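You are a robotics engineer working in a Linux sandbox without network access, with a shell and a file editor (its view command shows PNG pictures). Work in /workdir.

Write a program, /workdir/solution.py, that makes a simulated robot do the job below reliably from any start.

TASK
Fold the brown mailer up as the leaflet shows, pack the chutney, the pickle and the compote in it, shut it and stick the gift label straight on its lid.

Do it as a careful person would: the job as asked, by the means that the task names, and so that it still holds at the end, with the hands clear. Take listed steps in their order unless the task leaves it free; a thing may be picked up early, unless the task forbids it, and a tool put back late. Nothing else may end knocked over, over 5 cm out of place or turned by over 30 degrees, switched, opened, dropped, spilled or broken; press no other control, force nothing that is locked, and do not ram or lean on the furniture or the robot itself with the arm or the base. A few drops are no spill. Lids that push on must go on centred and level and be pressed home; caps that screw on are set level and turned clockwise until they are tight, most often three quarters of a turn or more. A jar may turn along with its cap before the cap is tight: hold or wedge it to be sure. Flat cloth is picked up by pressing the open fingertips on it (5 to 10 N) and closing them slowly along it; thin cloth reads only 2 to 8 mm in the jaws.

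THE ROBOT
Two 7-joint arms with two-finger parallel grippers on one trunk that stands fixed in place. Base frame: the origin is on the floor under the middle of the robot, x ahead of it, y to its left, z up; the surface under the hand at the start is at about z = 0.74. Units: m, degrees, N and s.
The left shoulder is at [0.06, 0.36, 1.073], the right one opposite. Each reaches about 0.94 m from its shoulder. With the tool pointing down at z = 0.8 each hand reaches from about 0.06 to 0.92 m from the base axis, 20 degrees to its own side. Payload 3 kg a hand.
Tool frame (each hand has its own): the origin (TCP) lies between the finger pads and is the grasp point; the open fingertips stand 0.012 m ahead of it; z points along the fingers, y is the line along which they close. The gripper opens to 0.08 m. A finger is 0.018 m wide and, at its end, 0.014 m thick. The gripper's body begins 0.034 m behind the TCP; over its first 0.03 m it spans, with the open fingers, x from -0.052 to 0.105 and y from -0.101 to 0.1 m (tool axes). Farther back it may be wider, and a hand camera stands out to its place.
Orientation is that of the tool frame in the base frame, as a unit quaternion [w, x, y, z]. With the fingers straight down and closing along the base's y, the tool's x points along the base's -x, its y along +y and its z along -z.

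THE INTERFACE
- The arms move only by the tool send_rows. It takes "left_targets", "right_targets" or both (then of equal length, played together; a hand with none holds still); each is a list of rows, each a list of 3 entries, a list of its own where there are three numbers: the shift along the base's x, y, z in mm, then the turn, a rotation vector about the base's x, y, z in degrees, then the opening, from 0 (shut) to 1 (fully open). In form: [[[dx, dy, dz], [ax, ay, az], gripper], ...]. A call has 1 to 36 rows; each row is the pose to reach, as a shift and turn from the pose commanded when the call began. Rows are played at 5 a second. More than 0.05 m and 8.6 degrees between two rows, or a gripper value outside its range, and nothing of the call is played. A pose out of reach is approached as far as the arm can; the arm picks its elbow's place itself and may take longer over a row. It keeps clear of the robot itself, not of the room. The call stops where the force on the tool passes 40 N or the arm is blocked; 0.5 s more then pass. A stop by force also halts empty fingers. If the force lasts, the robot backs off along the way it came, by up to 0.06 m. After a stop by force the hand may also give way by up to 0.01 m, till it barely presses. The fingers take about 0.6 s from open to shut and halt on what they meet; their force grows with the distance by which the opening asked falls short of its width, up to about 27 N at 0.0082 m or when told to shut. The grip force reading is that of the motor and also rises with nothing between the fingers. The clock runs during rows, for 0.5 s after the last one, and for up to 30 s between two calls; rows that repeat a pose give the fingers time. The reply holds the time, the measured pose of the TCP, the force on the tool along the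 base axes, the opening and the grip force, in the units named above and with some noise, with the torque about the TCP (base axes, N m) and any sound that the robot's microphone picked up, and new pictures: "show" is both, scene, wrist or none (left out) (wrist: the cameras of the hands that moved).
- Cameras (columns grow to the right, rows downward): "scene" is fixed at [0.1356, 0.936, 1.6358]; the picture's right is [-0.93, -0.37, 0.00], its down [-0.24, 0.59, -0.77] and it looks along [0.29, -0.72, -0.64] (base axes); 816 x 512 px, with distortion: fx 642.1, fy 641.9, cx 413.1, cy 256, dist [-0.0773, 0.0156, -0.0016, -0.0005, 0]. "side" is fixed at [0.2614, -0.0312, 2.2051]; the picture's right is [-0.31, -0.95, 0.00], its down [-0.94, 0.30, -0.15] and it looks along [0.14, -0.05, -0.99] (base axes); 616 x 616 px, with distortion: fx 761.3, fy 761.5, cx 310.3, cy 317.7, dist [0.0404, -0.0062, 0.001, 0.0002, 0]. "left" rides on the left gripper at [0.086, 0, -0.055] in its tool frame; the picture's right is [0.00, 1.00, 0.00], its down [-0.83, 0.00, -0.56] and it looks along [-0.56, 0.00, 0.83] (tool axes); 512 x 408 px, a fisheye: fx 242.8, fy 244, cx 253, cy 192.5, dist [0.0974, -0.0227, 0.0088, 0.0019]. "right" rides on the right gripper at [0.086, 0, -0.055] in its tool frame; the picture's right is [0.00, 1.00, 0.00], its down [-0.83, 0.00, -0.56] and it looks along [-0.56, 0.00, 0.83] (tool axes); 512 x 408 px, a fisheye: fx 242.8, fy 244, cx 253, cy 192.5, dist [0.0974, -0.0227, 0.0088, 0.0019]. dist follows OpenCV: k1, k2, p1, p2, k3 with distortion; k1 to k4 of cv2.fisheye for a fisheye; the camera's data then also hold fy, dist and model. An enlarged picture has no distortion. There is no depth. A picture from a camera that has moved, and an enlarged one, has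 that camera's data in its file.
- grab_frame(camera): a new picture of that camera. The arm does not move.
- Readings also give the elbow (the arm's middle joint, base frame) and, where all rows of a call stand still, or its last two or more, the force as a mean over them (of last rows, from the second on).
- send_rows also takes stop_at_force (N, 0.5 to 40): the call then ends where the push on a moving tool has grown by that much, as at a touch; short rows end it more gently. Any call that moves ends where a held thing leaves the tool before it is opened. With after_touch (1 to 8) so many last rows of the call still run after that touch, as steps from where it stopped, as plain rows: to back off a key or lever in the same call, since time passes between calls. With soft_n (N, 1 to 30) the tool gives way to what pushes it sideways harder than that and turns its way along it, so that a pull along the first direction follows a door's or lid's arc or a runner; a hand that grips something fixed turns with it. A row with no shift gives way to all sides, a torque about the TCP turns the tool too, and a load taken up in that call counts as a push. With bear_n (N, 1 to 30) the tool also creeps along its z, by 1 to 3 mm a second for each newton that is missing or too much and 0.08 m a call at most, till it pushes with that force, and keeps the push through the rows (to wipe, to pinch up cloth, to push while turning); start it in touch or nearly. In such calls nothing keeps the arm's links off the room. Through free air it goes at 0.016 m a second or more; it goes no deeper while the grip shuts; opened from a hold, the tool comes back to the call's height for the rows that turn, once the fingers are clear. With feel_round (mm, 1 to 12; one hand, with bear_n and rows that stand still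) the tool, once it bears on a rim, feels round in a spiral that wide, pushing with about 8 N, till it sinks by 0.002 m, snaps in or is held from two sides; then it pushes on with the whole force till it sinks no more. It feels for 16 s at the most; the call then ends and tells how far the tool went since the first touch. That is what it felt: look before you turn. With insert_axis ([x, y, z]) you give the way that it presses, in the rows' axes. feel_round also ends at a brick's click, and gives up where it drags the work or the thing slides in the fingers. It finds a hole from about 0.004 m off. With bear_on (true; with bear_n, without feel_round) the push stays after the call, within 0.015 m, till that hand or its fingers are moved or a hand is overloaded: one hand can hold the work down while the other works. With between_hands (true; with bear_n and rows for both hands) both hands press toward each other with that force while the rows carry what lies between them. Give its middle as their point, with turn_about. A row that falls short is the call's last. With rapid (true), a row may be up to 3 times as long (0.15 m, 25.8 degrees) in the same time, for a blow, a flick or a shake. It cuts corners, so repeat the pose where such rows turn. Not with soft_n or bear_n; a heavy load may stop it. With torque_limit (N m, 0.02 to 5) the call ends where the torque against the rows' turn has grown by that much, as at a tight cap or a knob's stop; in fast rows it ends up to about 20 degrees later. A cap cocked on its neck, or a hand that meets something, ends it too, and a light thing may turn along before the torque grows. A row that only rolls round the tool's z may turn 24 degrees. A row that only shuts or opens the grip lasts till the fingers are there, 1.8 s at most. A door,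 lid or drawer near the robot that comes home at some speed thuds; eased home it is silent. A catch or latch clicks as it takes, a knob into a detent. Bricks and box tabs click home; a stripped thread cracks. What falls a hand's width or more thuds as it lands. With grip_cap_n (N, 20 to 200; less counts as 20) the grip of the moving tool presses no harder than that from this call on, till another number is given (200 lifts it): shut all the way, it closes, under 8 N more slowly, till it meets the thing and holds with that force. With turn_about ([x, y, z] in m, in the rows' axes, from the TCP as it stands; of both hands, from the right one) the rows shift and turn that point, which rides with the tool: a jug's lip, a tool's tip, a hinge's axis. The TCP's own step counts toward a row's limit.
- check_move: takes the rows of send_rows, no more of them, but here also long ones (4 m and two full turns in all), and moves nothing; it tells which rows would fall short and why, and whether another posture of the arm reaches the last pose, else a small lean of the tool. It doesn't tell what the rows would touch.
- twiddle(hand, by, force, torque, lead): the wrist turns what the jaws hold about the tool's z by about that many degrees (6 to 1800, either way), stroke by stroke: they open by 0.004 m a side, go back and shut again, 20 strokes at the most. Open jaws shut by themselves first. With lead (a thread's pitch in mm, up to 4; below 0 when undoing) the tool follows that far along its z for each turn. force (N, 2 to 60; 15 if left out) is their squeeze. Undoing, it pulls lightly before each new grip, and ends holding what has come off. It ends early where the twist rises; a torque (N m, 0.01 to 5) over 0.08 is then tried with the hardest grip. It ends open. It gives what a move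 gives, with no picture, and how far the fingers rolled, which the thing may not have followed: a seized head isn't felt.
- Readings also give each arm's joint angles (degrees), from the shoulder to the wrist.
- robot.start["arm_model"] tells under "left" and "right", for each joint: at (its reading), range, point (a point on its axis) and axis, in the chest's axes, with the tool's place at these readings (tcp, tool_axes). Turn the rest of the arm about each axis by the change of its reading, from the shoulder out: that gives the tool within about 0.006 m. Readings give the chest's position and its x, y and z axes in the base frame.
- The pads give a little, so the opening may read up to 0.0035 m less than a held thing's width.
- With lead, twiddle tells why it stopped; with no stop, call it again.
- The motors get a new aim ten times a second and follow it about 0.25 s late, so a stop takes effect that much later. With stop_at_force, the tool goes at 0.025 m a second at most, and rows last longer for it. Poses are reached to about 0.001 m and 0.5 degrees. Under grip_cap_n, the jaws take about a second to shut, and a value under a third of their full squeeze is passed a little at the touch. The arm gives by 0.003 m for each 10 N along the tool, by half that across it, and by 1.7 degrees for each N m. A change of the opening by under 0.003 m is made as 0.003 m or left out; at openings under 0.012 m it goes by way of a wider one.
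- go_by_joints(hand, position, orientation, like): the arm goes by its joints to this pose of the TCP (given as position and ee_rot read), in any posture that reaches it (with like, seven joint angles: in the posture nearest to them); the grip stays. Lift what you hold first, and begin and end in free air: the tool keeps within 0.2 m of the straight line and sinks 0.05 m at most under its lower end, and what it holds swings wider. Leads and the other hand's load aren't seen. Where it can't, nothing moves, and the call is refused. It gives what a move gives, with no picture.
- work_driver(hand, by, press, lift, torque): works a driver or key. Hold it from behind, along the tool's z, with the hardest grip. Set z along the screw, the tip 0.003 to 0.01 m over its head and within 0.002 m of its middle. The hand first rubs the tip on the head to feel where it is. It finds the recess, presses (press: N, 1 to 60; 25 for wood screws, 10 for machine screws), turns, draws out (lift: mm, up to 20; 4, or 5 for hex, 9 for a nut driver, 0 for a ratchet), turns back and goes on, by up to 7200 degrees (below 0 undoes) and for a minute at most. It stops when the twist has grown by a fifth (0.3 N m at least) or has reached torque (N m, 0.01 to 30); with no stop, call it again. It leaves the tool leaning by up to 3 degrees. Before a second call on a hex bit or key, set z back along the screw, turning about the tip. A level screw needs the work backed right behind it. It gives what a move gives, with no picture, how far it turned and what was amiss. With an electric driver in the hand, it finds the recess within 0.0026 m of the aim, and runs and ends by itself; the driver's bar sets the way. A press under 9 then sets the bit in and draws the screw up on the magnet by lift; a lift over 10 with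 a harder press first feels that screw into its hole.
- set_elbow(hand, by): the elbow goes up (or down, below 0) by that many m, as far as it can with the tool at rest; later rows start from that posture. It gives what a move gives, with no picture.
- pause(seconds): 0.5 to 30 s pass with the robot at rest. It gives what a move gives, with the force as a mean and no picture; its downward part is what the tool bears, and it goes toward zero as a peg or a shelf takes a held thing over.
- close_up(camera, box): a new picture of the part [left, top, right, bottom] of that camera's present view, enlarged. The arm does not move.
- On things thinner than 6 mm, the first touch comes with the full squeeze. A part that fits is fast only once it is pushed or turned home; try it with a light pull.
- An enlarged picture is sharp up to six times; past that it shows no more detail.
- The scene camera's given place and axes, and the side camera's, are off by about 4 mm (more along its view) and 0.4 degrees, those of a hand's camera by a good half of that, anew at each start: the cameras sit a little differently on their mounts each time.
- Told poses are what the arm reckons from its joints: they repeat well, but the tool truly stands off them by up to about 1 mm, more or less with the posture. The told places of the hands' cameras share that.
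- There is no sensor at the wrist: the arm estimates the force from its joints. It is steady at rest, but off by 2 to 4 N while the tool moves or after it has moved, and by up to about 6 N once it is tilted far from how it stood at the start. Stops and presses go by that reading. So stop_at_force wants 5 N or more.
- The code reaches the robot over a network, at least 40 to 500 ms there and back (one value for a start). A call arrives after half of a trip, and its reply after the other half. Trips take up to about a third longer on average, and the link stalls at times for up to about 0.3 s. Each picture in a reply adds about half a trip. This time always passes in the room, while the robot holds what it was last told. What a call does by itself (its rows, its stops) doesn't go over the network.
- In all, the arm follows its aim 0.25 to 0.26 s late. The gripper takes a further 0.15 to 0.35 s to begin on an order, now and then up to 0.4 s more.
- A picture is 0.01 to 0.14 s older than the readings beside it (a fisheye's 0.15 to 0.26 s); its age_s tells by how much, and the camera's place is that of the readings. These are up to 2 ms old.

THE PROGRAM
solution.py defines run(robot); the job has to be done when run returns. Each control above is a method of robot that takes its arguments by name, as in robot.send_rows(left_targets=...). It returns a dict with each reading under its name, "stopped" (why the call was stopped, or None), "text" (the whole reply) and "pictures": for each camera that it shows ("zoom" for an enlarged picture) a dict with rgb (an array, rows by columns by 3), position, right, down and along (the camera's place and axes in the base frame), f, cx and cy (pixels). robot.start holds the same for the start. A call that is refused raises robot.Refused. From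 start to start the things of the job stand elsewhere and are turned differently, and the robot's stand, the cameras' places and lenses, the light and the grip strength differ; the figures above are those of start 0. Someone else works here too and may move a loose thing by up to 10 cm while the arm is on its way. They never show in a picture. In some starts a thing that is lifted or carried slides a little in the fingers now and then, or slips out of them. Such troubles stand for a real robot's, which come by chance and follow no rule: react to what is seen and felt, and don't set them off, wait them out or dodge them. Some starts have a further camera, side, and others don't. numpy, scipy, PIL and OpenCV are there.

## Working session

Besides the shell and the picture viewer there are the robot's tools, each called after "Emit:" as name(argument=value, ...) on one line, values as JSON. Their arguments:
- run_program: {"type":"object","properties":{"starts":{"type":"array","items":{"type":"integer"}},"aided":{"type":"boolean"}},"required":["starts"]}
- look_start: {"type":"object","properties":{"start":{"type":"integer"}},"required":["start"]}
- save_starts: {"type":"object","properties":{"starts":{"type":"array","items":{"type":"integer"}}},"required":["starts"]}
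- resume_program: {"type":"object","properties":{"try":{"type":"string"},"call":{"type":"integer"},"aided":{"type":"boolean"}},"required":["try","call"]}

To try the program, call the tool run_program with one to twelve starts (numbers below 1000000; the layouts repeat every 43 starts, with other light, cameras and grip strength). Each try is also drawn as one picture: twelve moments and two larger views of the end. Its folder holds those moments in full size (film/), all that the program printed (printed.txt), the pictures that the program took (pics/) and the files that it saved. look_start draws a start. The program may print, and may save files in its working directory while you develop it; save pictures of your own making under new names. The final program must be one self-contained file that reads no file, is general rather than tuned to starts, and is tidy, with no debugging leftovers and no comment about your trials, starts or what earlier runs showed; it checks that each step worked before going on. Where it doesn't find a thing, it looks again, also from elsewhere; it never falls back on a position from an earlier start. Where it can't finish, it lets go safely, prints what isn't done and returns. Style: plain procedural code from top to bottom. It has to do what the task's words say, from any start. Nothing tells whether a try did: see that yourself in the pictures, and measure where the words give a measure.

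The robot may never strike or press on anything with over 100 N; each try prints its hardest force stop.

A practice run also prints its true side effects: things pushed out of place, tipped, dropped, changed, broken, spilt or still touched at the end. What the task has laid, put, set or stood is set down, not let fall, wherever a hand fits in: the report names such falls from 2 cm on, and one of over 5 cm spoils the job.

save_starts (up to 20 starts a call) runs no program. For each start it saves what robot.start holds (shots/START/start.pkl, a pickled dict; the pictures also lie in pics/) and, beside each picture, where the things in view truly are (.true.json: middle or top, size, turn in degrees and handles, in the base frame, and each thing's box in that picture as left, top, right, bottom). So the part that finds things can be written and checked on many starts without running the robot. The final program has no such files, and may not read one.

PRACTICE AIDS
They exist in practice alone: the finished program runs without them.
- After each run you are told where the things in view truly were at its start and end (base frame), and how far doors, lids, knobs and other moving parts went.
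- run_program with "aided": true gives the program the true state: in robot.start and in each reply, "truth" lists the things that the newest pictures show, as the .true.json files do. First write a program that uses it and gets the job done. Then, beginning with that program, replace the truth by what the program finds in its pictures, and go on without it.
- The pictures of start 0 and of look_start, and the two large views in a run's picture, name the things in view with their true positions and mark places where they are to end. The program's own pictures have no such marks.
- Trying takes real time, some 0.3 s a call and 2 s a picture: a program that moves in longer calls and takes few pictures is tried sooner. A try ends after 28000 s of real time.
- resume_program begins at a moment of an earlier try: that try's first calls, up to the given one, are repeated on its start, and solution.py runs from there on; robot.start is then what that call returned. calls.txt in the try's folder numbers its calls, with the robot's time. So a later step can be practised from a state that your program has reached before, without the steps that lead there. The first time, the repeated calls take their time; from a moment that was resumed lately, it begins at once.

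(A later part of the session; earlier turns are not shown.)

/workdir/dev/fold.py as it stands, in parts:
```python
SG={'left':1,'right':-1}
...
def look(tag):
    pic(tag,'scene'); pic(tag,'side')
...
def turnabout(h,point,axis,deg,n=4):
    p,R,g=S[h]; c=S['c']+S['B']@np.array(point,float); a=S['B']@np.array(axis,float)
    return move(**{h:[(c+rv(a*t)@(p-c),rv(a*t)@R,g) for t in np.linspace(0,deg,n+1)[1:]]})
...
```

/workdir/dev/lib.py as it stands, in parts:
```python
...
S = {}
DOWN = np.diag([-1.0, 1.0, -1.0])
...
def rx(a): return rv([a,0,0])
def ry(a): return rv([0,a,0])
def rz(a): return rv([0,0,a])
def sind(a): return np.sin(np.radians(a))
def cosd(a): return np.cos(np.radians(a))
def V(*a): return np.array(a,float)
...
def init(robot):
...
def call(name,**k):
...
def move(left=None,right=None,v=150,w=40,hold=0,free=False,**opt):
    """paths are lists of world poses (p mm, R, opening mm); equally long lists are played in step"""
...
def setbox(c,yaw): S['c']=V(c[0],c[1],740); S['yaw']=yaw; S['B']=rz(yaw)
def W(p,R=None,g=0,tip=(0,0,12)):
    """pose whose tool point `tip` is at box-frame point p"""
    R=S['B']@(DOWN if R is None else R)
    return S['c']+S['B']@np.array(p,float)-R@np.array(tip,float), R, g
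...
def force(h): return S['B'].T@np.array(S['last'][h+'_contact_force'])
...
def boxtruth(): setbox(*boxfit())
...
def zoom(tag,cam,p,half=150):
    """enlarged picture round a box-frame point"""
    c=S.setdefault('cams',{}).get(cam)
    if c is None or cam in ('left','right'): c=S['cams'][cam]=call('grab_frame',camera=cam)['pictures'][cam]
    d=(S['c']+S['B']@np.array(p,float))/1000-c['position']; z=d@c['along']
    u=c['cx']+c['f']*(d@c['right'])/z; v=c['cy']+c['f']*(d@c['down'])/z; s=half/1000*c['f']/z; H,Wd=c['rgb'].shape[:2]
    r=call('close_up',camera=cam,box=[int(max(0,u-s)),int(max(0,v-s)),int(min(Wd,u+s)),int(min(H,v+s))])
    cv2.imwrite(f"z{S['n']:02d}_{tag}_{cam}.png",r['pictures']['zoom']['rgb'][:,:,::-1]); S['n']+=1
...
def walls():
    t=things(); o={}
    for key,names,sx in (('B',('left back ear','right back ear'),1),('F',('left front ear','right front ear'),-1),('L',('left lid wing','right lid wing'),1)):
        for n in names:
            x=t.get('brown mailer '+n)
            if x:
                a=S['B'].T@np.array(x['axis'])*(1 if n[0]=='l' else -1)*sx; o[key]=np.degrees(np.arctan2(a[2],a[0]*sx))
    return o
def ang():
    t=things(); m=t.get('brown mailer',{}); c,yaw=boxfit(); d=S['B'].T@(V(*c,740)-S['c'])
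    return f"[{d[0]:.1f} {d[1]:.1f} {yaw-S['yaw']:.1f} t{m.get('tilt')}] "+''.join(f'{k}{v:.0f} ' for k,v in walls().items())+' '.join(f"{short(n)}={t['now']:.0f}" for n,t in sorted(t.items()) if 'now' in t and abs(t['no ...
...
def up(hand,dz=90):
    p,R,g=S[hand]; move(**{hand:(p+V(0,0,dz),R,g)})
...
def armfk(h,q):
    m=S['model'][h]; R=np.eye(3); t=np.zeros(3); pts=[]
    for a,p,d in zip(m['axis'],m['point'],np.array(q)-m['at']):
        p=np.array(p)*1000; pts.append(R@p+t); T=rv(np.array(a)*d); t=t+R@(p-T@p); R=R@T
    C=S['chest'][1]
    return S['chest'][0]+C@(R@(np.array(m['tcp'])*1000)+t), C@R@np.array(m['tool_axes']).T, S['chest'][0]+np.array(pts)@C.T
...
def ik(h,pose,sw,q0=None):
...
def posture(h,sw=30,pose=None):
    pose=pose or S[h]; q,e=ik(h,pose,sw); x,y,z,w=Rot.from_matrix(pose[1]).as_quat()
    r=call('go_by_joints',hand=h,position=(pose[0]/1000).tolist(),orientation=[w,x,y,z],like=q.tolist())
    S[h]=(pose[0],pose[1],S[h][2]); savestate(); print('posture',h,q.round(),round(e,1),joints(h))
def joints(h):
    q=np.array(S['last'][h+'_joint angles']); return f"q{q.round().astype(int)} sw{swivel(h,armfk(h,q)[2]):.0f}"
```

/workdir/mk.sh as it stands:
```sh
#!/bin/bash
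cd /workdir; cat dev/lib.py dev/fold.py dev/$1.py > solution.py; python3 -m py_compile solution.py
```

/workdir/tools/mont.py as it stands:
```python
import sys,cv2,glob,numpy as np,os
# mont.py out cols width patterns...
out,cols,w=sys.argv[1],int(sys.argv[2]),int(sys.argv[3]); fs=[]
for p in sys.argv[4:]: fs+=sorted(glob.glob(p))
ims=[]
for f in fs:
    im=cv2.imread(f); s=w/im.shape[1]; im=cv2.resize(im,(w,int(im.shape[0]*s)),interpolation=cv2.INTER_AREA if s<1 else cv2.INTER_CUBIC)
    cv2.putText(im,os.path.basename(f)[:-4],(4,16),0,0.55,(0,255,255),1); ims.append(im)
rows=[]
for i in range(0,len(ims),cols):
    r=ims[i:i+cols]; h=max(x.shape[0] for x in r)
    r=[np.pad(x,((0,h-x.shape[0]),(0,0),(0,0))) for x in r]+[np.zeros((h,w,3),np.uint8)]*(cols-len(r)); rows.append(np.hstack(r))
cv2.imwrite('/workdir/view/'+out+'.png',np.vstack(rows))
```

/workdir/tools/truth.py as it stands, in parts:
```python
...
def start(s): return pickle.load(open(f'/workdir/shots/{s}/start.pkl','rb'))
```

View /workdir/start0/pics/000_scene.png

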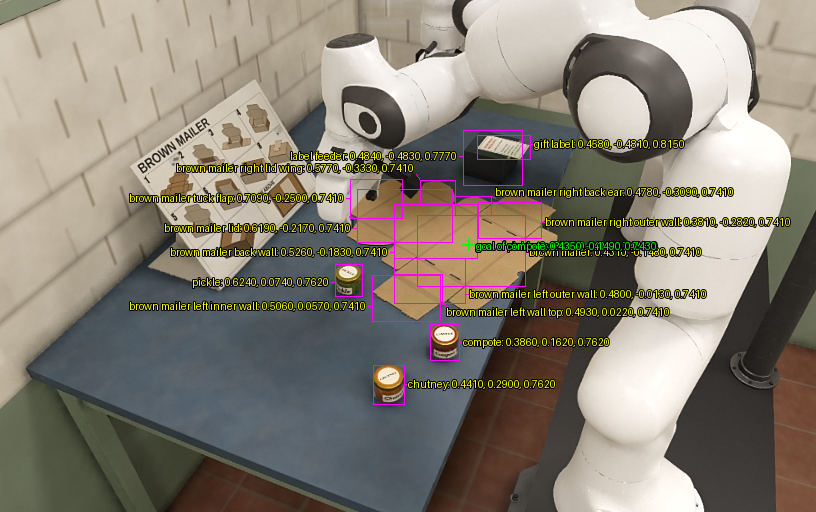

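View /workdir/view/leaf.png

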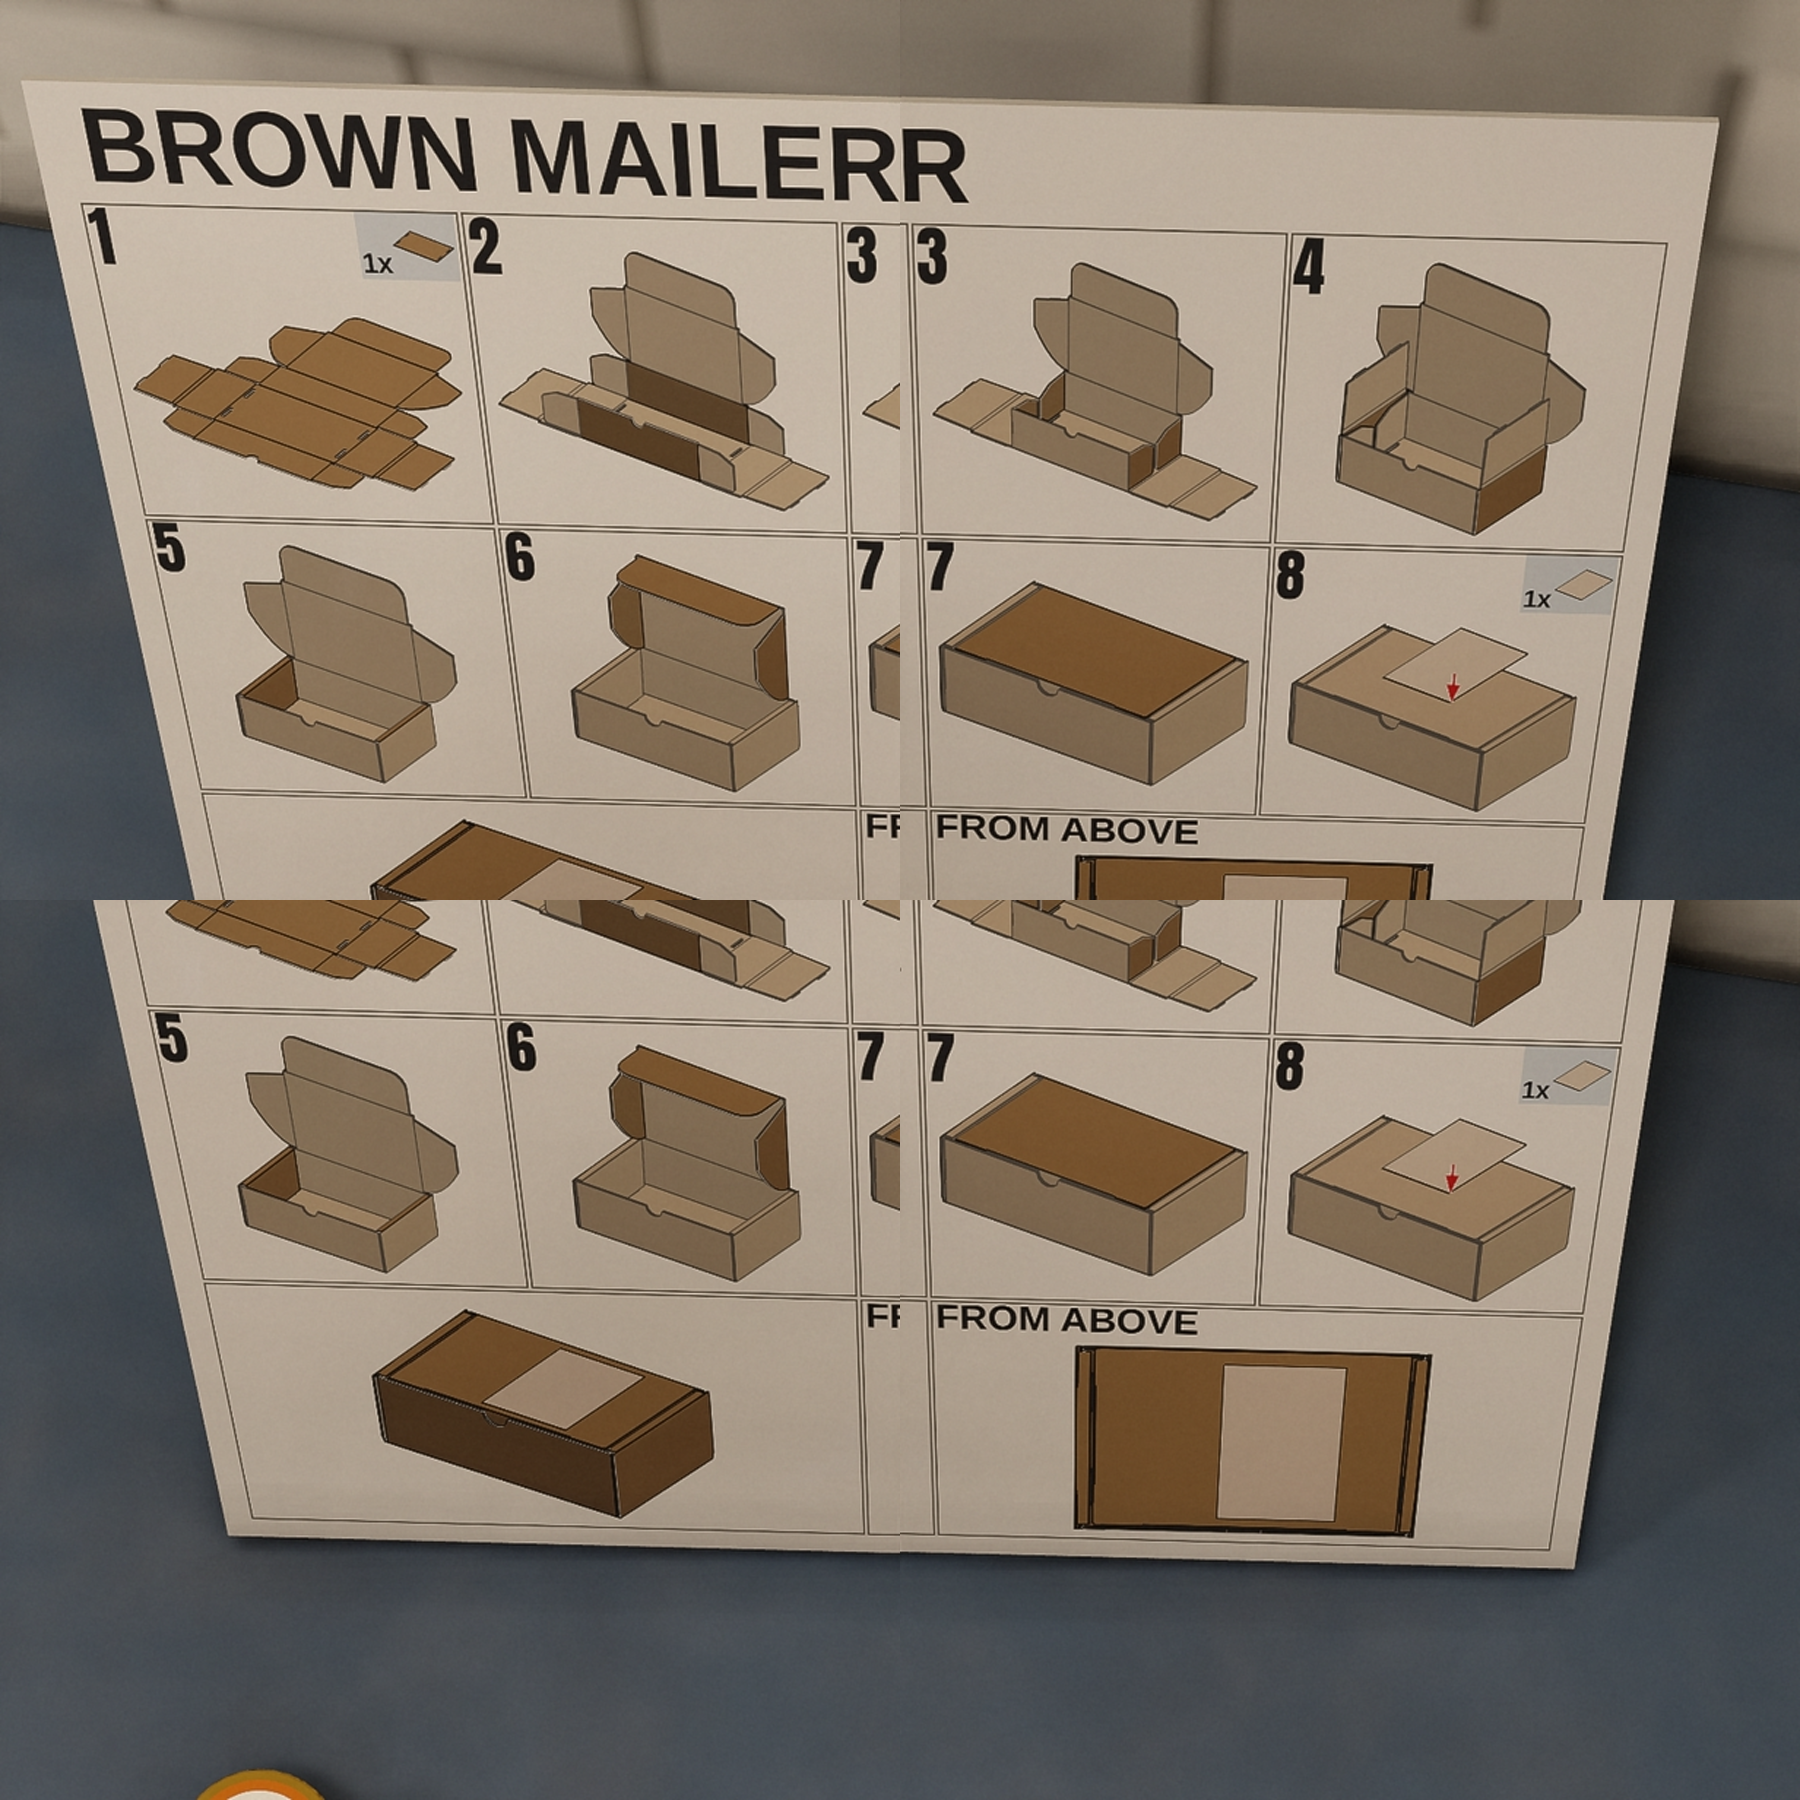

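View /workdir/runs/029_start12/v00_a_scene.png

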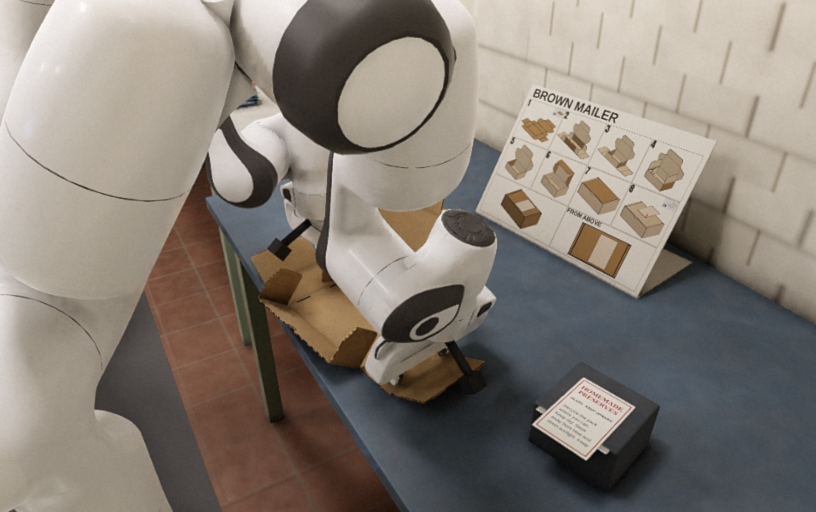

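```bash
cd /workdir && cat > tools/off.py <<'E'
import pickle,sys
exec(open('/workdir/dev/lib.py').read()); exec(open('/workdir/dev/fold.py').read())
st=pickle.load(open('/workdir/shots/12/start.pkl','rb'))
S['model']=st['arm_model']; S['chest']=(np.array(st['chest position'])*1000,np.array(st['chest axes']).T)
E
cat > /tmp/t.py <<'E'
exec(open('/workdir/tools/off.py').read())
print(S['model']['right']['range'],S['model']['left']['range'])
for c,yaw in (((461,-50),9),((500,0),0)):
  setbox(c,yaw)
  for lean in (0,45,60,75):
    for yw in (0,-12):
      for sw in (0,30,60):
        P=W((-10,-95,75),rz(yw)@rx(lean)@rz(-90)@DOWN,60)
        q,e=ik('right',P,sw); p,R,pts=armfk('right',q)
        print(c,lean,yw,sw,q.round(),round(e,1),'wrist',pts[5].round(),'elbow',pts[3].round())
E
python3 /tmp/t.py; python3 -c "
import json,glob
t=json.load(open(glob.glob('/workdir/shots/12/pics/*side*.true.json')[0]))
t=t['things'] if isinstance(t,dict) else t
for x in t[:16]: print({k:v for k,v in x.items() if k!='box'})"
```

```text
[[-164.0, 164.0], [-99.0, 99.0], [-164.0, 164.0], [6.0, 174.0], [-164.0, 164.0], [-33.0, 179.0], [-209.0, 119.0]] [[-164.0, 164.0], [-99.0, 99.0], [-164.0, 164.0], [6.0, 174.0], [-164.0, 164.0], [-33.0, 179.0], [-209.0, 119.0]]
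(461, -50) 0 0 0 [ 28.  13.   0. 145.  -0.  21. 109.] 0.0 wrist [ 388. -187. 1034.] elbow [ 196. -288. 1361.]
(461, -50) 0 0 30 [ -49.   45.   70.  139.  -67.   46. -206.] 2.4 wrist [ 439. -229. 1034.] elbow [ 278. -491. 1278.]
(461, -50) 0 0 60 [ -55.   62.   77.  138.  -79.   61. -202.] 0.0 wrist [ 447. -231. 1034.] elbow [ 292. -549. 1204.]
(461, -50) 0 -12 0 [ 39.  14. -10. 145.   7.  22. 116.] 0.5 wrist [ 385. -180. 1034.] elbow [ 188. -274. 1361.]
(461, -50) 0 -12 30 [ -42.   34.   63.  141.  -56.   37. -200.] 0.0 wrist [ 431. -226. 1034.] elbow [ 263. -444. 1314.]
(461, -50) 0 -12 60 [ -55.   62.   77.  138.  -79.   61. -190.] 0.0 wrist [ 447. -231. 1034.] elbow [ 292. -549. 1204.]
(461, -50) 45 0 0 [ 16.  18.   0. 141.  75.  46.  30.] 0.0 wrist [ 438. -252. 1024.] elbow [ 227. -312. 1350.]
(461, -50) 45 0 30 [-47.  35.  61. 145.  44.  23.  48.] 0.0 wrist [ 419. -268. 1011.] elbow [ 258. -465. 1311.]
(461, -50) 45 0 60 [-67.  65.  64. 145. -41.  22. 109.] 0.0 wrist [ 411. -332.  949.] elbow [ 247. -608. 1175.]
(461, -50) 45 -12 0 [ 18.  16.   0. 144.  89.  41.  30.] 0.0 wrist [ 417. -244. 1024.] elbow [ 217. -309. 1355.]
(461, -50) 45 -12 30 [ -37.   49.   39.  123. -138.  -25. -134.] 0.0 wrist [ 519. -346.  927.] elbow [ 316. -485. 1233.]
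(461, -50) 45 -12 60 [-63.  57.  60. 150. -37.   5. 116.] 1.6 wrist [ 378. -323.  942.] elbow [ 255. -583. 1211.]
(461, -50) 60 0 0 [  9.  23.   0. 138.  79.  62.  22.] 0.0 wrist [ 457. -297.  995.] elbow [ 257. -329. 1332.]
(461, -50) 60 0 30 [-46.  37.  54. 140.  57.  37.  32.] 0.0 wrist [ 444. -303.  989.] elbow [ 269. -478. 1294.]
(461, -50) 60 0 60 [-67.  65.  65. 145.   1.  22.  71.] 0.0 wrist [ 411. -331.  950.] elbow [ 247. -608. 1175.]
(461, -50) 60 -12 0 [ 10.  20.   0. 143.  93.  58.  19.] 0.0 wrist [ 429. -292.  997.] elbow [ 244. -326. 1341.]
(461, -50) 60 -12 30 [-47.  36.  56. 144.  77.  31.  22.] 0.0 wrist [ 426. -292.  995.] elbow [ 262. -475. 1302.]
(461, -50) 60 -12 60 [-66.  63.  68. 150.  27.   7.  55.] 0.0 wrist [ 386. -306.  969.] elbow [ 248. -600. 1189.]
(461, -50) 75 0 0 [  3.  31.   0. 134.  81.  77.  16.] 0.0 wrist [ 472. -336.  954.] elbow [ 292. -347. 1302.]
(461, -50) 75 0 30 [-43.  43.  45. 136.  61.  52.  23.] 0.0 wrist [ 461. -339.  950.] elbow [ 287. -492. 1267.]
(461, -50) 75 0 60 [-66.  67.  62. 140.  25.  33.  46.] 0.0 wrist [ 434. -349.  931.] elbow [ 252. -610. 1161.]
(461, -50) 75 -12 0 [  4.  28.   0. 141.  94.  74.  12.] 0.0 wrist [ 438. -333.  955.] elbow [ 280. -345. 1314.]
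(461, -50) 75 -12 30 [-45.  41.  47. 141.  78.  48.  14.] 0.0 wrist [ 435. -333.  954.] elbow [ 278. -493. 1277.]
(461, -50) 75 -12 60 [-67.  65.  64. 144.  50.  23.  29.] 0.0 wrist [ 414. -335.  946.] elbow [ 247. -608. 1173.]
(500, 0) 0 0 0 [ 43.  19. -10. 136.   8.  25. 116.] 0.7 wrist [ 411. -134. 1034.] elbow [ 201. -249. 1346.]
(500, 0) 0 0 30 [ -30.   36.   57.  132.  -53.   39. -203.] 0.0 wrist [ 456. -176. 1034.] elbow [ 288. -410. 1301.]
(500, 0) 0 0 60 [ -44.   63.   75.  130.  -77.   62. -191.] 0.0 wrist [ 473. -181. 1034.] elbow [ 325. -507. 1196.]
(500, 0) 0 -12 0 [ 65.  22. -31. 135.  25.  28. 116.] 2.3 wrist [ 405. -117. 1034.] elbow [ 176. -210. 1339.]
(500, 0) 0 -12 30 [ -30.   36.   57.  132.  -53.   39. -191.] 0.0 wrist [ 456. -176. 1034.] elbow [ 288. -410. 1301.]
(500, 0) 0 -12 60 [ -44.   63.   75.  130.  -77.   62. -179.] 0.0 wrist [ 473. -181. 1034.] elbow [ 325. -507. 1196.]
(500, 0) 45 0 0 [ 23.  20.   0. 137.  88.  41.  34.] 0.0 wrist [ 441. -198. 1022.] elbow [ 231. -287. 1341.]
(500, 0) 45 0 30 [ -26.   52.   38.  113. -143.  -27. -124.] 0.0 wrist [ 563. -285.  935.] elbow [ 341. -441. 1219.]
(500, 0) 45 0 60 [-52.  59.  60. 143. -33.   6. 116.] 1.6 wrist [ 411. -277.  942.] elbow [ 294. -548. 1202.]
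(500, 0) 45 -12 0 [ 26.  19.   0. 139. 103.  35.  32.] 0.0 wrist [ 423. -185. 1023.] elbow [ 222. -282. 1346.]
(500, 0) 45 -12 30 [ -33.   48.   39.  132.  -98.  -17. -166.] 0.0 wrist [ 467. -310.  910.] elbow [ 320. -470. 1237.]
(500, 0) 45 -12 60 [ -57.   69.   58.  137.  -93.    8. -185.] 0.0 wrist [ 437. -305.  908.] elbow [ 290. -580. 1146.]
(500, 0) 60 0 0 [ 16.  24.   0. 136.  94.  56.  23.] 0.0 wrist [ 456. -244.  995.] elbow [ 256. -303. 1328.]
(500, 0) 60 0 30 [-36.  38.  52. 137.  77.  31.  25.] 0.0 wrist [ 452. -245.  994.] elbow [ 289. -444. 1290.]
(500, 0) 60 0 60 [-56.  65.  67. 143.  26.   8.  58.] 0.0 wrist [ 415. -261.  965.] elbow [ 290. -565. 1180.]
(500, 0) 60 -12 0 [ 19.  22.   0. 140. 110.  52.  20.] 0.0 wrist [ 430. -234.  996.] elbow [ 243. -298. 1336.]
(500, 0) 60 -12 30 [-36.  37.  54. 138. 101.  27.  11.] 0.0 wrist [ 443. -235.  999.] elbow [ 286. -440. 1295.]
(500, 0) 60 -12 60 [ -51.   74.   56.  120. -152.  -13. -128.] 0.0 wrist [ 513. -322.  877.] elbow [ 312. -564. 1113.]
(500, 0) 75 0 0 [ 11.  31.   0. 134.  96.  73.  16.] 0.0 wrist [ 466. -285.  954.] elbow [ 289. -318. 1302.]
(500, 0) 75 0 30 [-35.  43.  45. 134.  80.  47.  17.] 0.0 wrist [ 465. -285.  953.] elbow [ 304. -460. 1266.]
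(500, 0) 75 0 60 [-56.  67.  64. 137.  52.  23.  30.] 0.0 wrist [ 446. -287.  945.] elbow [ 290. -573. 1165.]
(500, 0) 75 -12 0 [ 13.  28.   0. 140. 111.  70.  12.] 0.0 wrist [ 433. -276.  955.] elbow [ 276. -312. 1313.]
(500, 0) 75 -12 30 [-36.  41.  47. 138.  99.  45.   5.] 0.0 wrist [ 443. -278.  956.] elbow [ 298. -458. 1274.]
(500, 0) 75 -12 60 [ -50.   81.   45.  124. -109.  -27. -181.] 0.0 wrist [ 440. -324.  787.] elbow [ 312. -568. 1066.]
{'name': 'brown mailer', 'centre': [0.461, -0.05, 0.741], 'size': [0.216, 0.133, 0.003], 'yaw': -81.0, 'tilt': 0, 'foot_top_z': [0.74, 0.743]}
{'name': 'chutney', 'centre': [0.749, 0.117, 0.762], 'size': [0.052, 0.052, 0.045], 'yaw': -11.0, 'tilt': 0, 'foot_top_z': [0.74, 0.785]}
{'name': 'brown mailer inside', 'top': [0.465, -0.05, 0.743], 'size': [0.172, 0.106], 'yaw': -81.0}
{'name': 'pickle', 'centre': [0.563, 0.342, 0.762], 'size': [0.052, 0.052, 0.045], 'yaw': -173.0, 'tilt': 0, 'foot_top_z': [0.74, 0.785]}
{'name': 'compote', 'centre': [0.644, 0.242, 0.762], 'size': [0.052, 0.052, 0.045], 'yaw': -111.0, 'tilt': 0, 'foot_top_z': [0.74, 0.785]}
{'name': 'gift label', 'centre': [0.583, -0.459, 0.815], 'size': [0.076, 0.114, 0.0], 'yaw': -76.0, 'tilt': 0, 'foot_top_z': [0.814, 0.816]}
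{'name': 'brown mailer left inner wall', 'centre': [0.426, 0.165, 0.742], 'handles': [[0.422, 0.191, 0.742]], 'moves': 'turns', 'axis': [0.99, 0.16, 0.0], 'pivot': [0.431, 0.131, 0.742], 'now': 0.0, 'shut_open': [90.0, 0.0]}
{'name': 'brown mailer left back ear', 'centre': [0.538, 0.099, 0.742], 'handles': [[0.53, 0.123, 0.742]], 'moves': 'turns', 'axis': [0.99, 0.16, 0.0], 'pivot': [0.545, 0.07, 0.742], 'now': 0.0, 'shut_open': [90.0, 0.0]}
{'name': 'brown mailer left wall top', 'centre': [0.432, 0.128, 0.742], 'moves': 'turns', 'axis': [0.99, 0.16, 0.0], 'pivot': [0.433, 0.125, 0.742], 'now': 0.0, 'shut_open': [90.0, 0.0]}
{'name': 'brown mailer left outer wall', 'centre': [0.438, 0.091, 0.742], 'moves': 'turns', 'axis': [0.99, 0.16, 0.0], 'pivot': [0.444, 0.057, 0.741], 'now': 0.0, 'shut_open': [90.0, 0.0]}
{'name': 'brown mailer right wall top', 'centre': [0.491, -0.229, 0.742], 'moves': 'turns', 'axis': [-0.99, -0.16, 0.0], 'pivot': [0.49, -0.225, 0.742], 'now': 0.0, 'shut_open': [90.0, 0.0]}
{'name': 'brown mailer right outer wall', 'centre': [0.485, -0.191, 0.742], 'moves': 'turns', 'axis': [-0.99, -0.16, 0.0], 'pivot': [0.479, -0.157, 0.741], 'now': 0.0, 'shut_open': [90.0, 0.0]}
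{'name': 'brown mailer right inner wall', 'centre': [0.497, -0.265, 0.742], 'handles': [[0.501, -0.291, 0.742]], 'moves': 'turns', 'axis': [-0.99, -0.16, 0.0], 'pivot': [0.491, -0.232, 0.742], 'now': 0.0, 'shut_open': [90.0, 0.0]}
{'name': 'brown mailer left lid wing', 'centre': [0.64, 0.104, 0.742], 'handles': [[0.65, 0.132, 0.742]], 'moves': 'turns', 'axis': [0.99, 0.16, 0.0], 'pivot': [0.642, 0.078, 0.741], 'now': 0.0, 'shut_open': [90.0, 0.0]}
{'name': 'brown mailer right front ear', 'centre': [0.385, -0.2, 0.741], 'handles': [[0.393, -0.223, 0.742]], 'moves': 'turns', 'axis': [-0.99, -0.16, 0.0], 'pivot': [0.378, -0.17, 0.741], 'now': 0.0, 'shut_open': [90.0, 0.0]}
{'name': 'brown mailer right back ear', 'centre': [0.582, -0.167, 0.742], 'handles': [[0.582, -0.192, 0.742]], 'moves': 'turns', 'axis': [-0.99, -0.16, 0.0], 'pivot': [0.579, -0.137, 0.742], 'now': 0.0, 'shut_open': [90.0, 0.0]}
```

```bash
cd /workdir
cat >> dev/fold.py <<'E'
def prong(h,x,z,g=55,lean=72,yaw=12,depth=24,roll=0):
    """fingers lie across the ears; (x,z) is the front finger's lower inner edge in the ears' plane"""
    sg=SG[h]; R=ry(roll)@rx(-sg*lean)@rz(90*sg)@DOWN@rx(sg*yaw)
    return W((x,sg*105,z),R,g,(-9.5,sg*g/2,12-depth))
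def earpt(w,s=0):
    a=64-13.5*s/28; o=37.5+24.5*s/28
    return V(-66.5-a*cosd(w)+o*sind(w),1.5+a*sind(w)+o*cosd(w))
def dragpt(w):
    p=earpt(w,7); c=earpt(w)
    return p if w<61 else V(c[0]+7,c[1])
E
cat > dev/e17.py <<'E'
def run(robot):
    init(robot); call('grab_frame',camera='side'); boxtruth(); print(ang())
    turnabout('left',(66.5,0,1.5),(0,-1,0),91-walls()['B']); print(force('left'),ang()); boxtruth()
    up('right',110); w0=walls()['F']; x,z=dragpt(w0); p=prong('right',x,z+25); p1=(p[0]+S['B']@V(0,-70,40),p[1],p[2])
    posture('right',10,p1); move(right=[p1,p]); f0=force('right'); print(f0,ang(),joints('right'))
    for dz in (3,0,-2):
        move(right=prong('right',x,z+dz),v=60); print(dz,force('right')-f0,force('left'),ang())
    for seg in ((45,50,55,60),(67,74,80),(85,90)):
        move(right=[prong('right',*(dragpt(w)-V(0,2.5))) for w in seg],v=50); print(seg[-1],force('right')-f0,force('left'),ang())
    for dz in (4,6):
        move(right=prong('right',*(dragpt(90)-V(0,dz))),v=30); print(dz,force('right')-f0,S['last']['right_torque'],force('left'),ang())
        if force('right')[2]-f0[2]>18: break
    p,R,g=S['left']; move(left=(p,R,40),hold=3); print('open',force('right'),ang()); up('left',70); print('up',force('right'),ang(),joints('left'))
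    look('b'); zoom('b','scene',(0,-100,60),150)
E
./mk.sh e17
```

```text
(no output)
```

Emit:
resume_program(try="029_start12", call=76, aided=true)

```text
start 12: the program ran to its end; ended at 195 s after 18 calls; force stops 0; side effects: jam box right back ear is still touched; jam box right front ear is still touched; jam box right dust is still touched; picture: runs/036_start12/film.png
truly, at the start (base frame, m): brown mailer middle [0.461, -0.05, 0.741], turned -81.0 degrees; chutney middle [0.749, 0.117, 0.762], turned -11.0 degrees; brown mailer inside top [0.465, -0.05, 0.743], turned -81.0 degrees; pickle middle [0.563, 0.342, 0.762], turned -173.0 degrees; compote middle [0.644, 0.242, 0.762], turned -111.0 degrees; gift label middle [0.583, -0.459, 0.815], turned -76.0 degrees; brown mailer left inner wall middle [0.426, 0.165, 0.742], turned to 0.0 degrees (shut 90.0, open 0.0); brown mailer left back ear middle [0.538, 0.099, 0.742], turned to 0.0 degrees (shut 90.0, open 0.0); brown mailer left wall top middle [0.432, 0.128, 0.742], turned to 0.0 degrees (shut 90.0, open 0.0); brown mailer left outer wall middle [0.438, 0.091, 0.742], turned to 0.0 degrees (shut 90.0, open 0.0); brown mailer right wall top middle [0.491, -0.229, 0.742], turned to 0.0 degrees (shut 90.0, open 0.0); brown mailer right outer wall middle [0.485, -0.191, 0.742], turned to 0.0 degrees (shut 90.0, open 0.0); brown mailer right inner wall middle [0.497, -0.265, 0.742], turned to 0.0 degrees (shut 90.0, open 0.0); brown mailer left lid wing middle [0.64, 0.104, 0.742], turned to 0.0 degrees (shut 90.0, open 0.0); brown mailer right front ear middle [0.385, -0.2, 0.741], turned to 0.0 degrees (shut 90.0, open 0.0); brown mailer right back ear middle [0.582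, -0.167, 0.742], turned to 0.0 degrees (shut 90.0, open 0.0)
truly, at the end (base frame, m): brown mailer middle [0.459, -0.051, 0.742], turned -78.0 degrees; chutney middle [0.749, 0.118, 0.762], turned -11.0 degrees; brown mailer inside top [0.463, -0.05, 0.743], turned -78.0 degrees; pickle middle [0.563, 0.342, 0.762], turned -173.0 degrees; compote middle [0.644, 0.242, 0.762], turned -111.0 degrees; gift label middle [0.583, -0.459, 0.815], turned -76.0 degrees; brown mailer right back ear middle [0.519, -0.149, 0.776], turned to 84.4 degrees (shut 90.0, open 0.0); brown mailer left lid wing middle [0.505, 0.085, 0.876], turned to 1.2 degrees (shut 90.0, open 0.0); brown mailer right front ear middle [0.434, -0.17, 0.782], turned to 79.4 degrees (shut 90.0, open 0.0); brown mailer left back ear middle [0.474, 0.059, 0.776], turned to 89.6 degrees (shut 90.0, open 0.0); brown mailer right outer wall middle [0.489, -0.191, 0.742], turned to 0.0 degrees (shut 90.0, open 0.0); brown mailer right lid wing middle [0.559, -0.155, 0.876], turned to -2.6 degrees (shut 90.0, open 0.0); brown mailer left front ear middle [0.389, 0.042, 0.783], turned to 87.5 degrees (shut 90.0, open 0.0); brown mailer right wall top middle [0.497, -0.228, 0.742], turned to 0.5 degrees (shut 90.0, open 0.0); brown mailer lid middle [0.532, -0.036, 0.875], turned to -1.5 degrees (shut 90.0, open 0.0); brown mailer left outer wall middle [0.429, 0.088, 0.742], turned to 0.1 degrees (shut 90.0, open 0.0)
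truly, parts that move: brown mailer left inner wall turns from 90 (shut) to 0 (open) degrees: 0 at the start, 0 to 27.9 on the way, 27.9 at the end; brown mailer left back ear turns from 90 (shut) to 0 (open) degrees: 0 at the start, 0 to 90.5 on the way, 89.6 at the end; brown mailer left wall top turns from 90 (shut) to 0 (open) degrees: 0 at the start, 0 to 0.5 on the way, 0.5 at the end; brown mailer left outer wall turns from 90 (shut) to 0 (open) degrees: 0 at the start, 0 to 0.2 on the way, 0.1 at the end; brown mailer right wall top turns from 90 (shut) to 0 (open) degrees: 0 at the start, 0 to 0.5 on the way, 0.5 at the end; brown mailer right outer wall turns from 90 (shut) to 0 (open) degrees: 0 at the start, 0 to 0 on the way, 0 at the end; brown mailer right inner wall turns from 90 (shut) to 0 (open) degrees: 0 at the start, 0 to 26.6 on the way, 26.6 at the end; brown mailer left lid wing turns from 90 (shut) to 0 (open) degrees: 0 at the start, 0 to 1.2 on the way, 1.2 at the end
resume match 0.506449510224529
[0.0 0.0 0.0 t0] B78 F39 L78 riw=27
[ 6.5  2.2 10.5] [0.0 0.0 0.0 t0] B89 F38 L89 riw=27
posture right [-47.  15.  41. 151.  75.  66.  17.] 0.0 q[-47  15  40 150  75  66  17] sw10
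[-0.1  0.3  0.9] [-2.6 -0.8 -0.4 t0] B90 F37 L90 BACK=90 liw=28 q[-39  25  43 150  85  56   9] sw17
3 [ 0.6  0.1 -0.2] [ 0.9  0.5 10.6] [-2.5 -0.6 -0.4 t0] B90 F37 L90 BACK=90 liw=28
0 [ 0.4  0.2 -0.8] [-0.5  0.1 10.1] [-2.5 -0.6 -0.4 t0] B90 F37 L90 BACK=90 liw=28
-2 [ 0.7  0.3 -0.3] [-0.4 -0.1 10.1] [-2.5 -0.6 -0.4 t0] B90 F37 L90 BACK=90 liw=28
60 [-4.8  0.3  9.9] [ 0.2  3.6 11.6] [-0.6 0.3 0.7 t0] B90 F39 L89 liw=28 rfe=84
80 [-0.7 -4.2 19.6] [-2.6  4.2  6.9] [0.4 -0.1 0.6 t0] B92 F59 L88 lfe=88 liw=28 rfe=81 rlw=-15
90 [ 3.8 -6.  27.5] [-2.5  3.8  7.1] [0.3 -0.0 0.5 t0] B92 F70 L88 lfe=88 rfe=80 rlw=-14
4 [ 5.4 -6.3 30. ] [-1.0, 1.44, -0.01] [-2.5  3.9  6.9] [0.3 -0.0 0.5 t0] B92 F70 L88 lfe=88 rfe=80 rlw=-13
open [ 7.5 -5.1 30.1] [-1.1 0.9 1.2 t0] B89 F71 L87 lfe=88 rbe=86 rfe=79 rlw=-5
up [ 8.  -4.9 29.3] [-1.4 1.1 1.3 t0] B88 F72 L86 lfe=88 rbe=85 rfe=79 rlw=-3 q[ 59  14 -21 143 -19  16  68] sw-5
```

View /workdir/runs/036_start12/z02_b_scene.png

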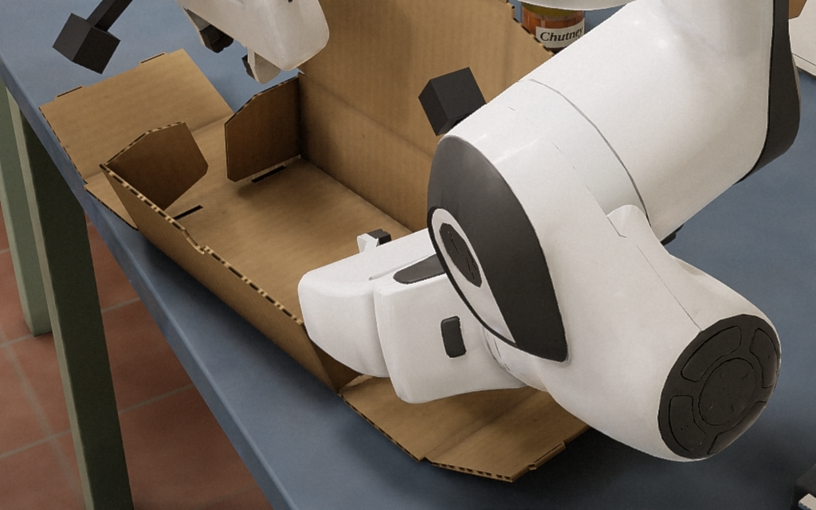

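```bash
cd /workdir && python3 - <<'E'
s=open('dev/fold.py').read()
s=s.replace("p=earpt(w,7); c=earpt(w)\n    return p if w<61 else V(c[0]+7,c[1])","p=earpt(w,11); c=earpt(w)\n    return p if w<61 else V(c[0]+11,c[1])")
open('dev/fold.py','w').write(s)
E
cat > dev/e17.py <<'E'
def run(robot):
    init(robot); call('grab_frame',camera='side'); boxtruth(); print(ang())
    turnabout('left',(66.5,0,1.5),(0,-1,0),91-walls()['B']); print(force('left'),ang()); boxtruth()
    up('right',110); w0=walls()['F']; x,z=dragpt(w0); p=prong('right',x,z+25); p1=(p[0]+S['B']@V(0,-70,40),p[1],p[2])
    posture('right',10,p1); move(right=[p1,p]); f0=force('right'); print(f0,ang(),joints('right')); boxtruth(); w0=walls()['F']; x,z=dragpt(w0)
    for dz in (0,-2,-4,-6,-8):
        move(right=prong('right',x,z+dz),v=60); print(dz,force('right')-f0,force('left'),ang())
        if force('right')[2]-f0[2]>8: break
    for seg in ((45,50),(55,60),(67,74,80),(85,90)):
        move(right=[prong('right',*(dragpt(w)+V(0,dz))) for w in seg],v=50); print(seg[-1],force('right')-f0,force('left'),ang())
    for d in (2,4,6):
        if force('right')[2]-f0[2]>18: break
        move(right=prong('right',*(dragpt(90)+V(0,dz-d))),v=30); print(d,force('right')-f0,S['last']['right_torque'],force('left'),ang())
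    p,R,g=S['left']; move(left=(p,R,40),hold=3); print('open',force('right'),ang()); up('left',70); print('up',force('right'),ang(),joints('left'))
    zoom('b','scene',(0,-100,60),150); zoom('b','right',(0,-100,60),100)
E
./mk.sh e17
```

```text
(no output)
```

Emit:
resume_program(try="029_start12", call=76, aided=true)

```text
start 12: the program ran to its end; ended at 200 s after 23 calls; force stops 4, the hardest at 57 N; side effects: jam box right back ear is still touched; picture: runs/037_start12/film.png
truly, at the start (base frame, m): brown mailer middle [0.461, -0.05, 0.741], turned -81.0 degrees; chutney middle [0.749, 0.117, 0.762], turned -11.0 degrees; brown mailer inside top [0.465, -0.05, 0.743], turned -81.0 degrees; pickle middle [0.563, 0.342, 0.762], turned -173.0 degrees; compote middle [0.644, 0.242, 0.762], turned -111.0 degrees; gift label middle [0.583, -0.459, 0.815], turned -76.0 degrees; brown mailer left inner wall middle [0.426, 0.165, 0.742], turned to 0.0 degrees (shut 90.0, open 0.0); brown mailer left back ear middle [0.538, 0.099, 0.742], turned to 0.0 degrees (shut 90.0, open 0.0); brown mailer left wall top middle [0.432, 0.128, 0.742], turned to 0.0 degrees (shut 90.0, open 0.0); brown mailer left outer wall middle [0.438, 0.091, 0.742], turned to 0.0 degrees (shut 90.0, open 0.0); brown mailer right wall top middle [0.491, -0.229, 0.742], turned to 0.0 degrees (shut 90.0, open 0.0); brown mailer right outer wall middle [0.485, -0.191, 0.742], turned to 0.0 degrees (shut 90.0, open 0.0); brown mailer right inner wall middle [0.497, -0.265, 0.742], turned to 0.0 degrees (shut 90.0, open 0.0); brown mailer left lid wing middle [0.64, 0.104, 0.742], turned to 0.0 degrees (shut 90.0, open 0.0); brown mailer right front ear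 middle [0.385, -0.2, 0.741], turned to 0.0 degrees (shut 90.0, open 0.0); brown mailer right back ear middle [0.582, -0.167, 0.742], turned to 0.0 degrees (shut 90.0, open 0.0)
truly, at the end (base frame, m): brown mailer middle [0.463, -0.052, 0.741], turned -77.0 degrees; chutney middle [0.749, 0.118, 0.762], turned -11.0 degrees; brown mailer inside top [0.467, -0.051, 0.743], turned -77.0 degrees; pickle middle [0.563, 0.342, 0.762], turned -173.0 degrees; compote middle [0.644, 0.242, 0.762], turned -111.0 degrees; gift label middle [0.583, -0.459, 0.815], turned -76.0 degrees; brown mailer right back ear middle [0.525, -0.149, 0.775], turned to 83.0 degrees (shut 90.0, open 0.0); brown mailer left lid wing middle [0.501, 0.083, 0.877], turned to 1.2 degrees (shut 90.0, open 0.0); brown mailer left back ear middle [0.474, 0.06, 0.775], turned to 88.1 degrees (shut 90.0, open 0.0); brown mailer right outer wall middle [0.497, -0.191, 0.742], turned to 0.1 degrees (shut 90.0, open 0.0); brown mailer right front ear middle [0.417, -0.174, 0.786], turned to 84.3 degrees (shut 90.0, open 0.0); brown mailer right lid wing middle [0.559, -0.156, 0.877], turned to -1.3 degrees (shut 90.0, open 0.0); brown mailer right wall top middle [0.506, -0.228, 0.742], turned to 0.5 degrees (shut 90.0, open 0.0); brown mailer left front ear middle [0.366, 0.036, 0.786], turned to 83.7 degrees (shut 90.0, open 0.0); brown mailer left outer wall middle [0.43, 0.087, 0.742], turned to 0.1 degrees (shut 90.0, open 0.0); brown mailer lid middle [0.53, -0.036, 0.875], turned to -0.9 degrees (shut 90.0, open 0.0)
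truly, parts that move: brown mailer left inner wall turns from 90 (shut) to 0 (open) degrees: 0 at the start, 0 to 27.9 on the way, 27.9 at the end; brown mailer left back ear turns from 90 (shut) to 0 (open) degrees: 0 at the start, 0 to 90.4 on the way, 88.1 at the end; brown mailer left wall top turns from 90 (shut) to 0 (open) degrees: 0 at the start, 0 to 0.5 on the way, 0.5 at the end; brown mailer left outer wall turns from 90 (shut) to 0 (open) degrees: 0 at the start, 0 to 0.3 on the way, 0.1 at the end; brown mailer right wall top turns from 90 (shut) to 0 (open) degrees: 0 at the start, 0 to 0.5 on the way, 0.5 at the end; brown mailer right outer wall turns from 90 (shut) to 0 (open) degrees: 0 at the start, 0 to 0.2 on the way, 0.1 at the end; brown mailer right inner wall turns from 90 (shut) to 0 (open) degrees: 0 at the start, 0 to 26.6 on the way, 26.6 at the end; brown mailer left lid wing turns from 90 (shut) to 0 (open) degrees: 0 at the start, 0 to 1.2 on the way, 1.2 at the end
resume match 0.506449510224529
[0.0 0.0 0.0 t0] B78 F39 L78 riw=27
[6.4 0.6 9.2] [0.0 0.0 0.0 t0] B89 F38 L89 riw=27
posture right [-47.  15.  41. 150.  75.  66.  17.] 0.0 q[-45  15  39 150  76  67  17] sw9
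[ 0.2 -0.   0.9] [-1.7 -0.5 -0.1 t0] B89 F38 L89 BACK=90 liw=28 q[-38  24  42 149  86  57   9] sw16
0 [ 0.1  0.1 -1. ] [0.9 1.4 9.6] [-0.1 0.1 -0.1 t0] B89 F38 L89 BACK=90 liw=28
-2 [ 0.3  0.1 -0.7] [ 0.3  1.8 10.6] [-0.1 0.1 -0.1 t0] B90 F38 L89 BACK=90 liw=28
-4 [0.3 0.4 0.1] [ 0.1  2.3 11. ] [-0.1 0.1 -0.1 t0] B90 F38 L89 BACK=90 liw=28
-6 [ 0.2  0.7 -0.2] [0.8 1.8 9.3] [-0.1 0.1 -0.1 t0] B90 F38 L89 BACK=90 liw=28 rfe=88
-8 [ 0.4  0.3 -0.3] [-0.4  2.7 11.6] [-0.2 0.1 -0.0 t0] B90 F38 L89 BACK=90 liw=28 rfe=85
50 [-4.9  0.5  5. ] [0.8 3.2 8.7] [2.2 0.3 1.2 t0] B90 F38 L89 BACK=90 liw=28 rfe=84
60 [-5.4 -0.4 18.9] [1.6 3.2 2.3] [4.2 0.3 2.0 t0] B90 F44 L90 BACK=90 lfe=85 liw=28 rfe=85
80 [ 0.  -3.6 35.3] [-0.3  5.7  6.3] [4.4 0.0 1.7 t0] B92 F67 L91 lfe=85 liw=28 rfe=81 rlw=-5
  STOP stopped in row 2 (right hand): the force on the tool passed its limit at 44 N (the reading
90 [ 2.2 -0.7 10.1] [0.6 2.1 2. ] [4.7 0.3 2.3 t0] B92 F58 L91 lfe=85 rbe=86 rfe=78
  STOP stopped in row 3 (right hand): the force on the tool passed its limit at 57 N (the reading
2 [-3.8 -1.9  5.8] [0.07, -0.19, -0.26] [-3.4  4.  11.1] [5.2 -1.2 2.7 t0] B91 F45 L90 lbe=88 lfe=85 rbe=83 rfe=78
  STOP stopped in row 3 (right hand): the force on the tool passed its limit at 46 N (the reading
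4 [-1.9 -0.9  4.4] [-0.13, -0.08, -0.15] [-0.5  1.7  2.3] [3.9 -0.5 2.9 t0] B91 F39 L89 lbe=88 lfe=84 rbe=84 rfe=83
  STOP stopped in row 3 (right hand): the force on the tool passed its limit at 56 N (the reading
6 [-0.2  1.7  5. ] [-0.22, -0.16, -0.24] [-0.6  1.2 -0.3] [4.0 0.1 2.9 t0] B91 F38 L90 lbe=88 lfe=84 rbe=83 rfe=84
open [0.3 1.3 6. ] [4.6 -0.1 2.7 t0] B90 F38 L89 lbe=88 lfe=84 rbe=83 rfe=84
up [0.4 0.4 6.1] [4.4 0.1 2.7 t0] B89 F38 L89 lbe=88 lfe=84 rbe=83 rfe=84 q[ 55  13 -17 142 -17  18  66] sw-4
```

```bash
cd /workdir && ls runs/037_start12 runs/037_start12/film && python3 tools/mont.py m 2 800 'runs/037_start12/z*.png'
```

```text
runs/037_start12:
calls.txt
film
film.png
log.jsonl
pics
printed.txt
solution.py
state.jsonl
z00_b_scene.png
z01_b_right.png

runs/037_start12/film:
00_172s.png
01_172s.png
02_182s.png
03_182s.png
04_182s.png
05_193s.png
06_193s.png
07_199s.png
08_199s.png
09_199s.png
10_200s.png
11_200s.png
```

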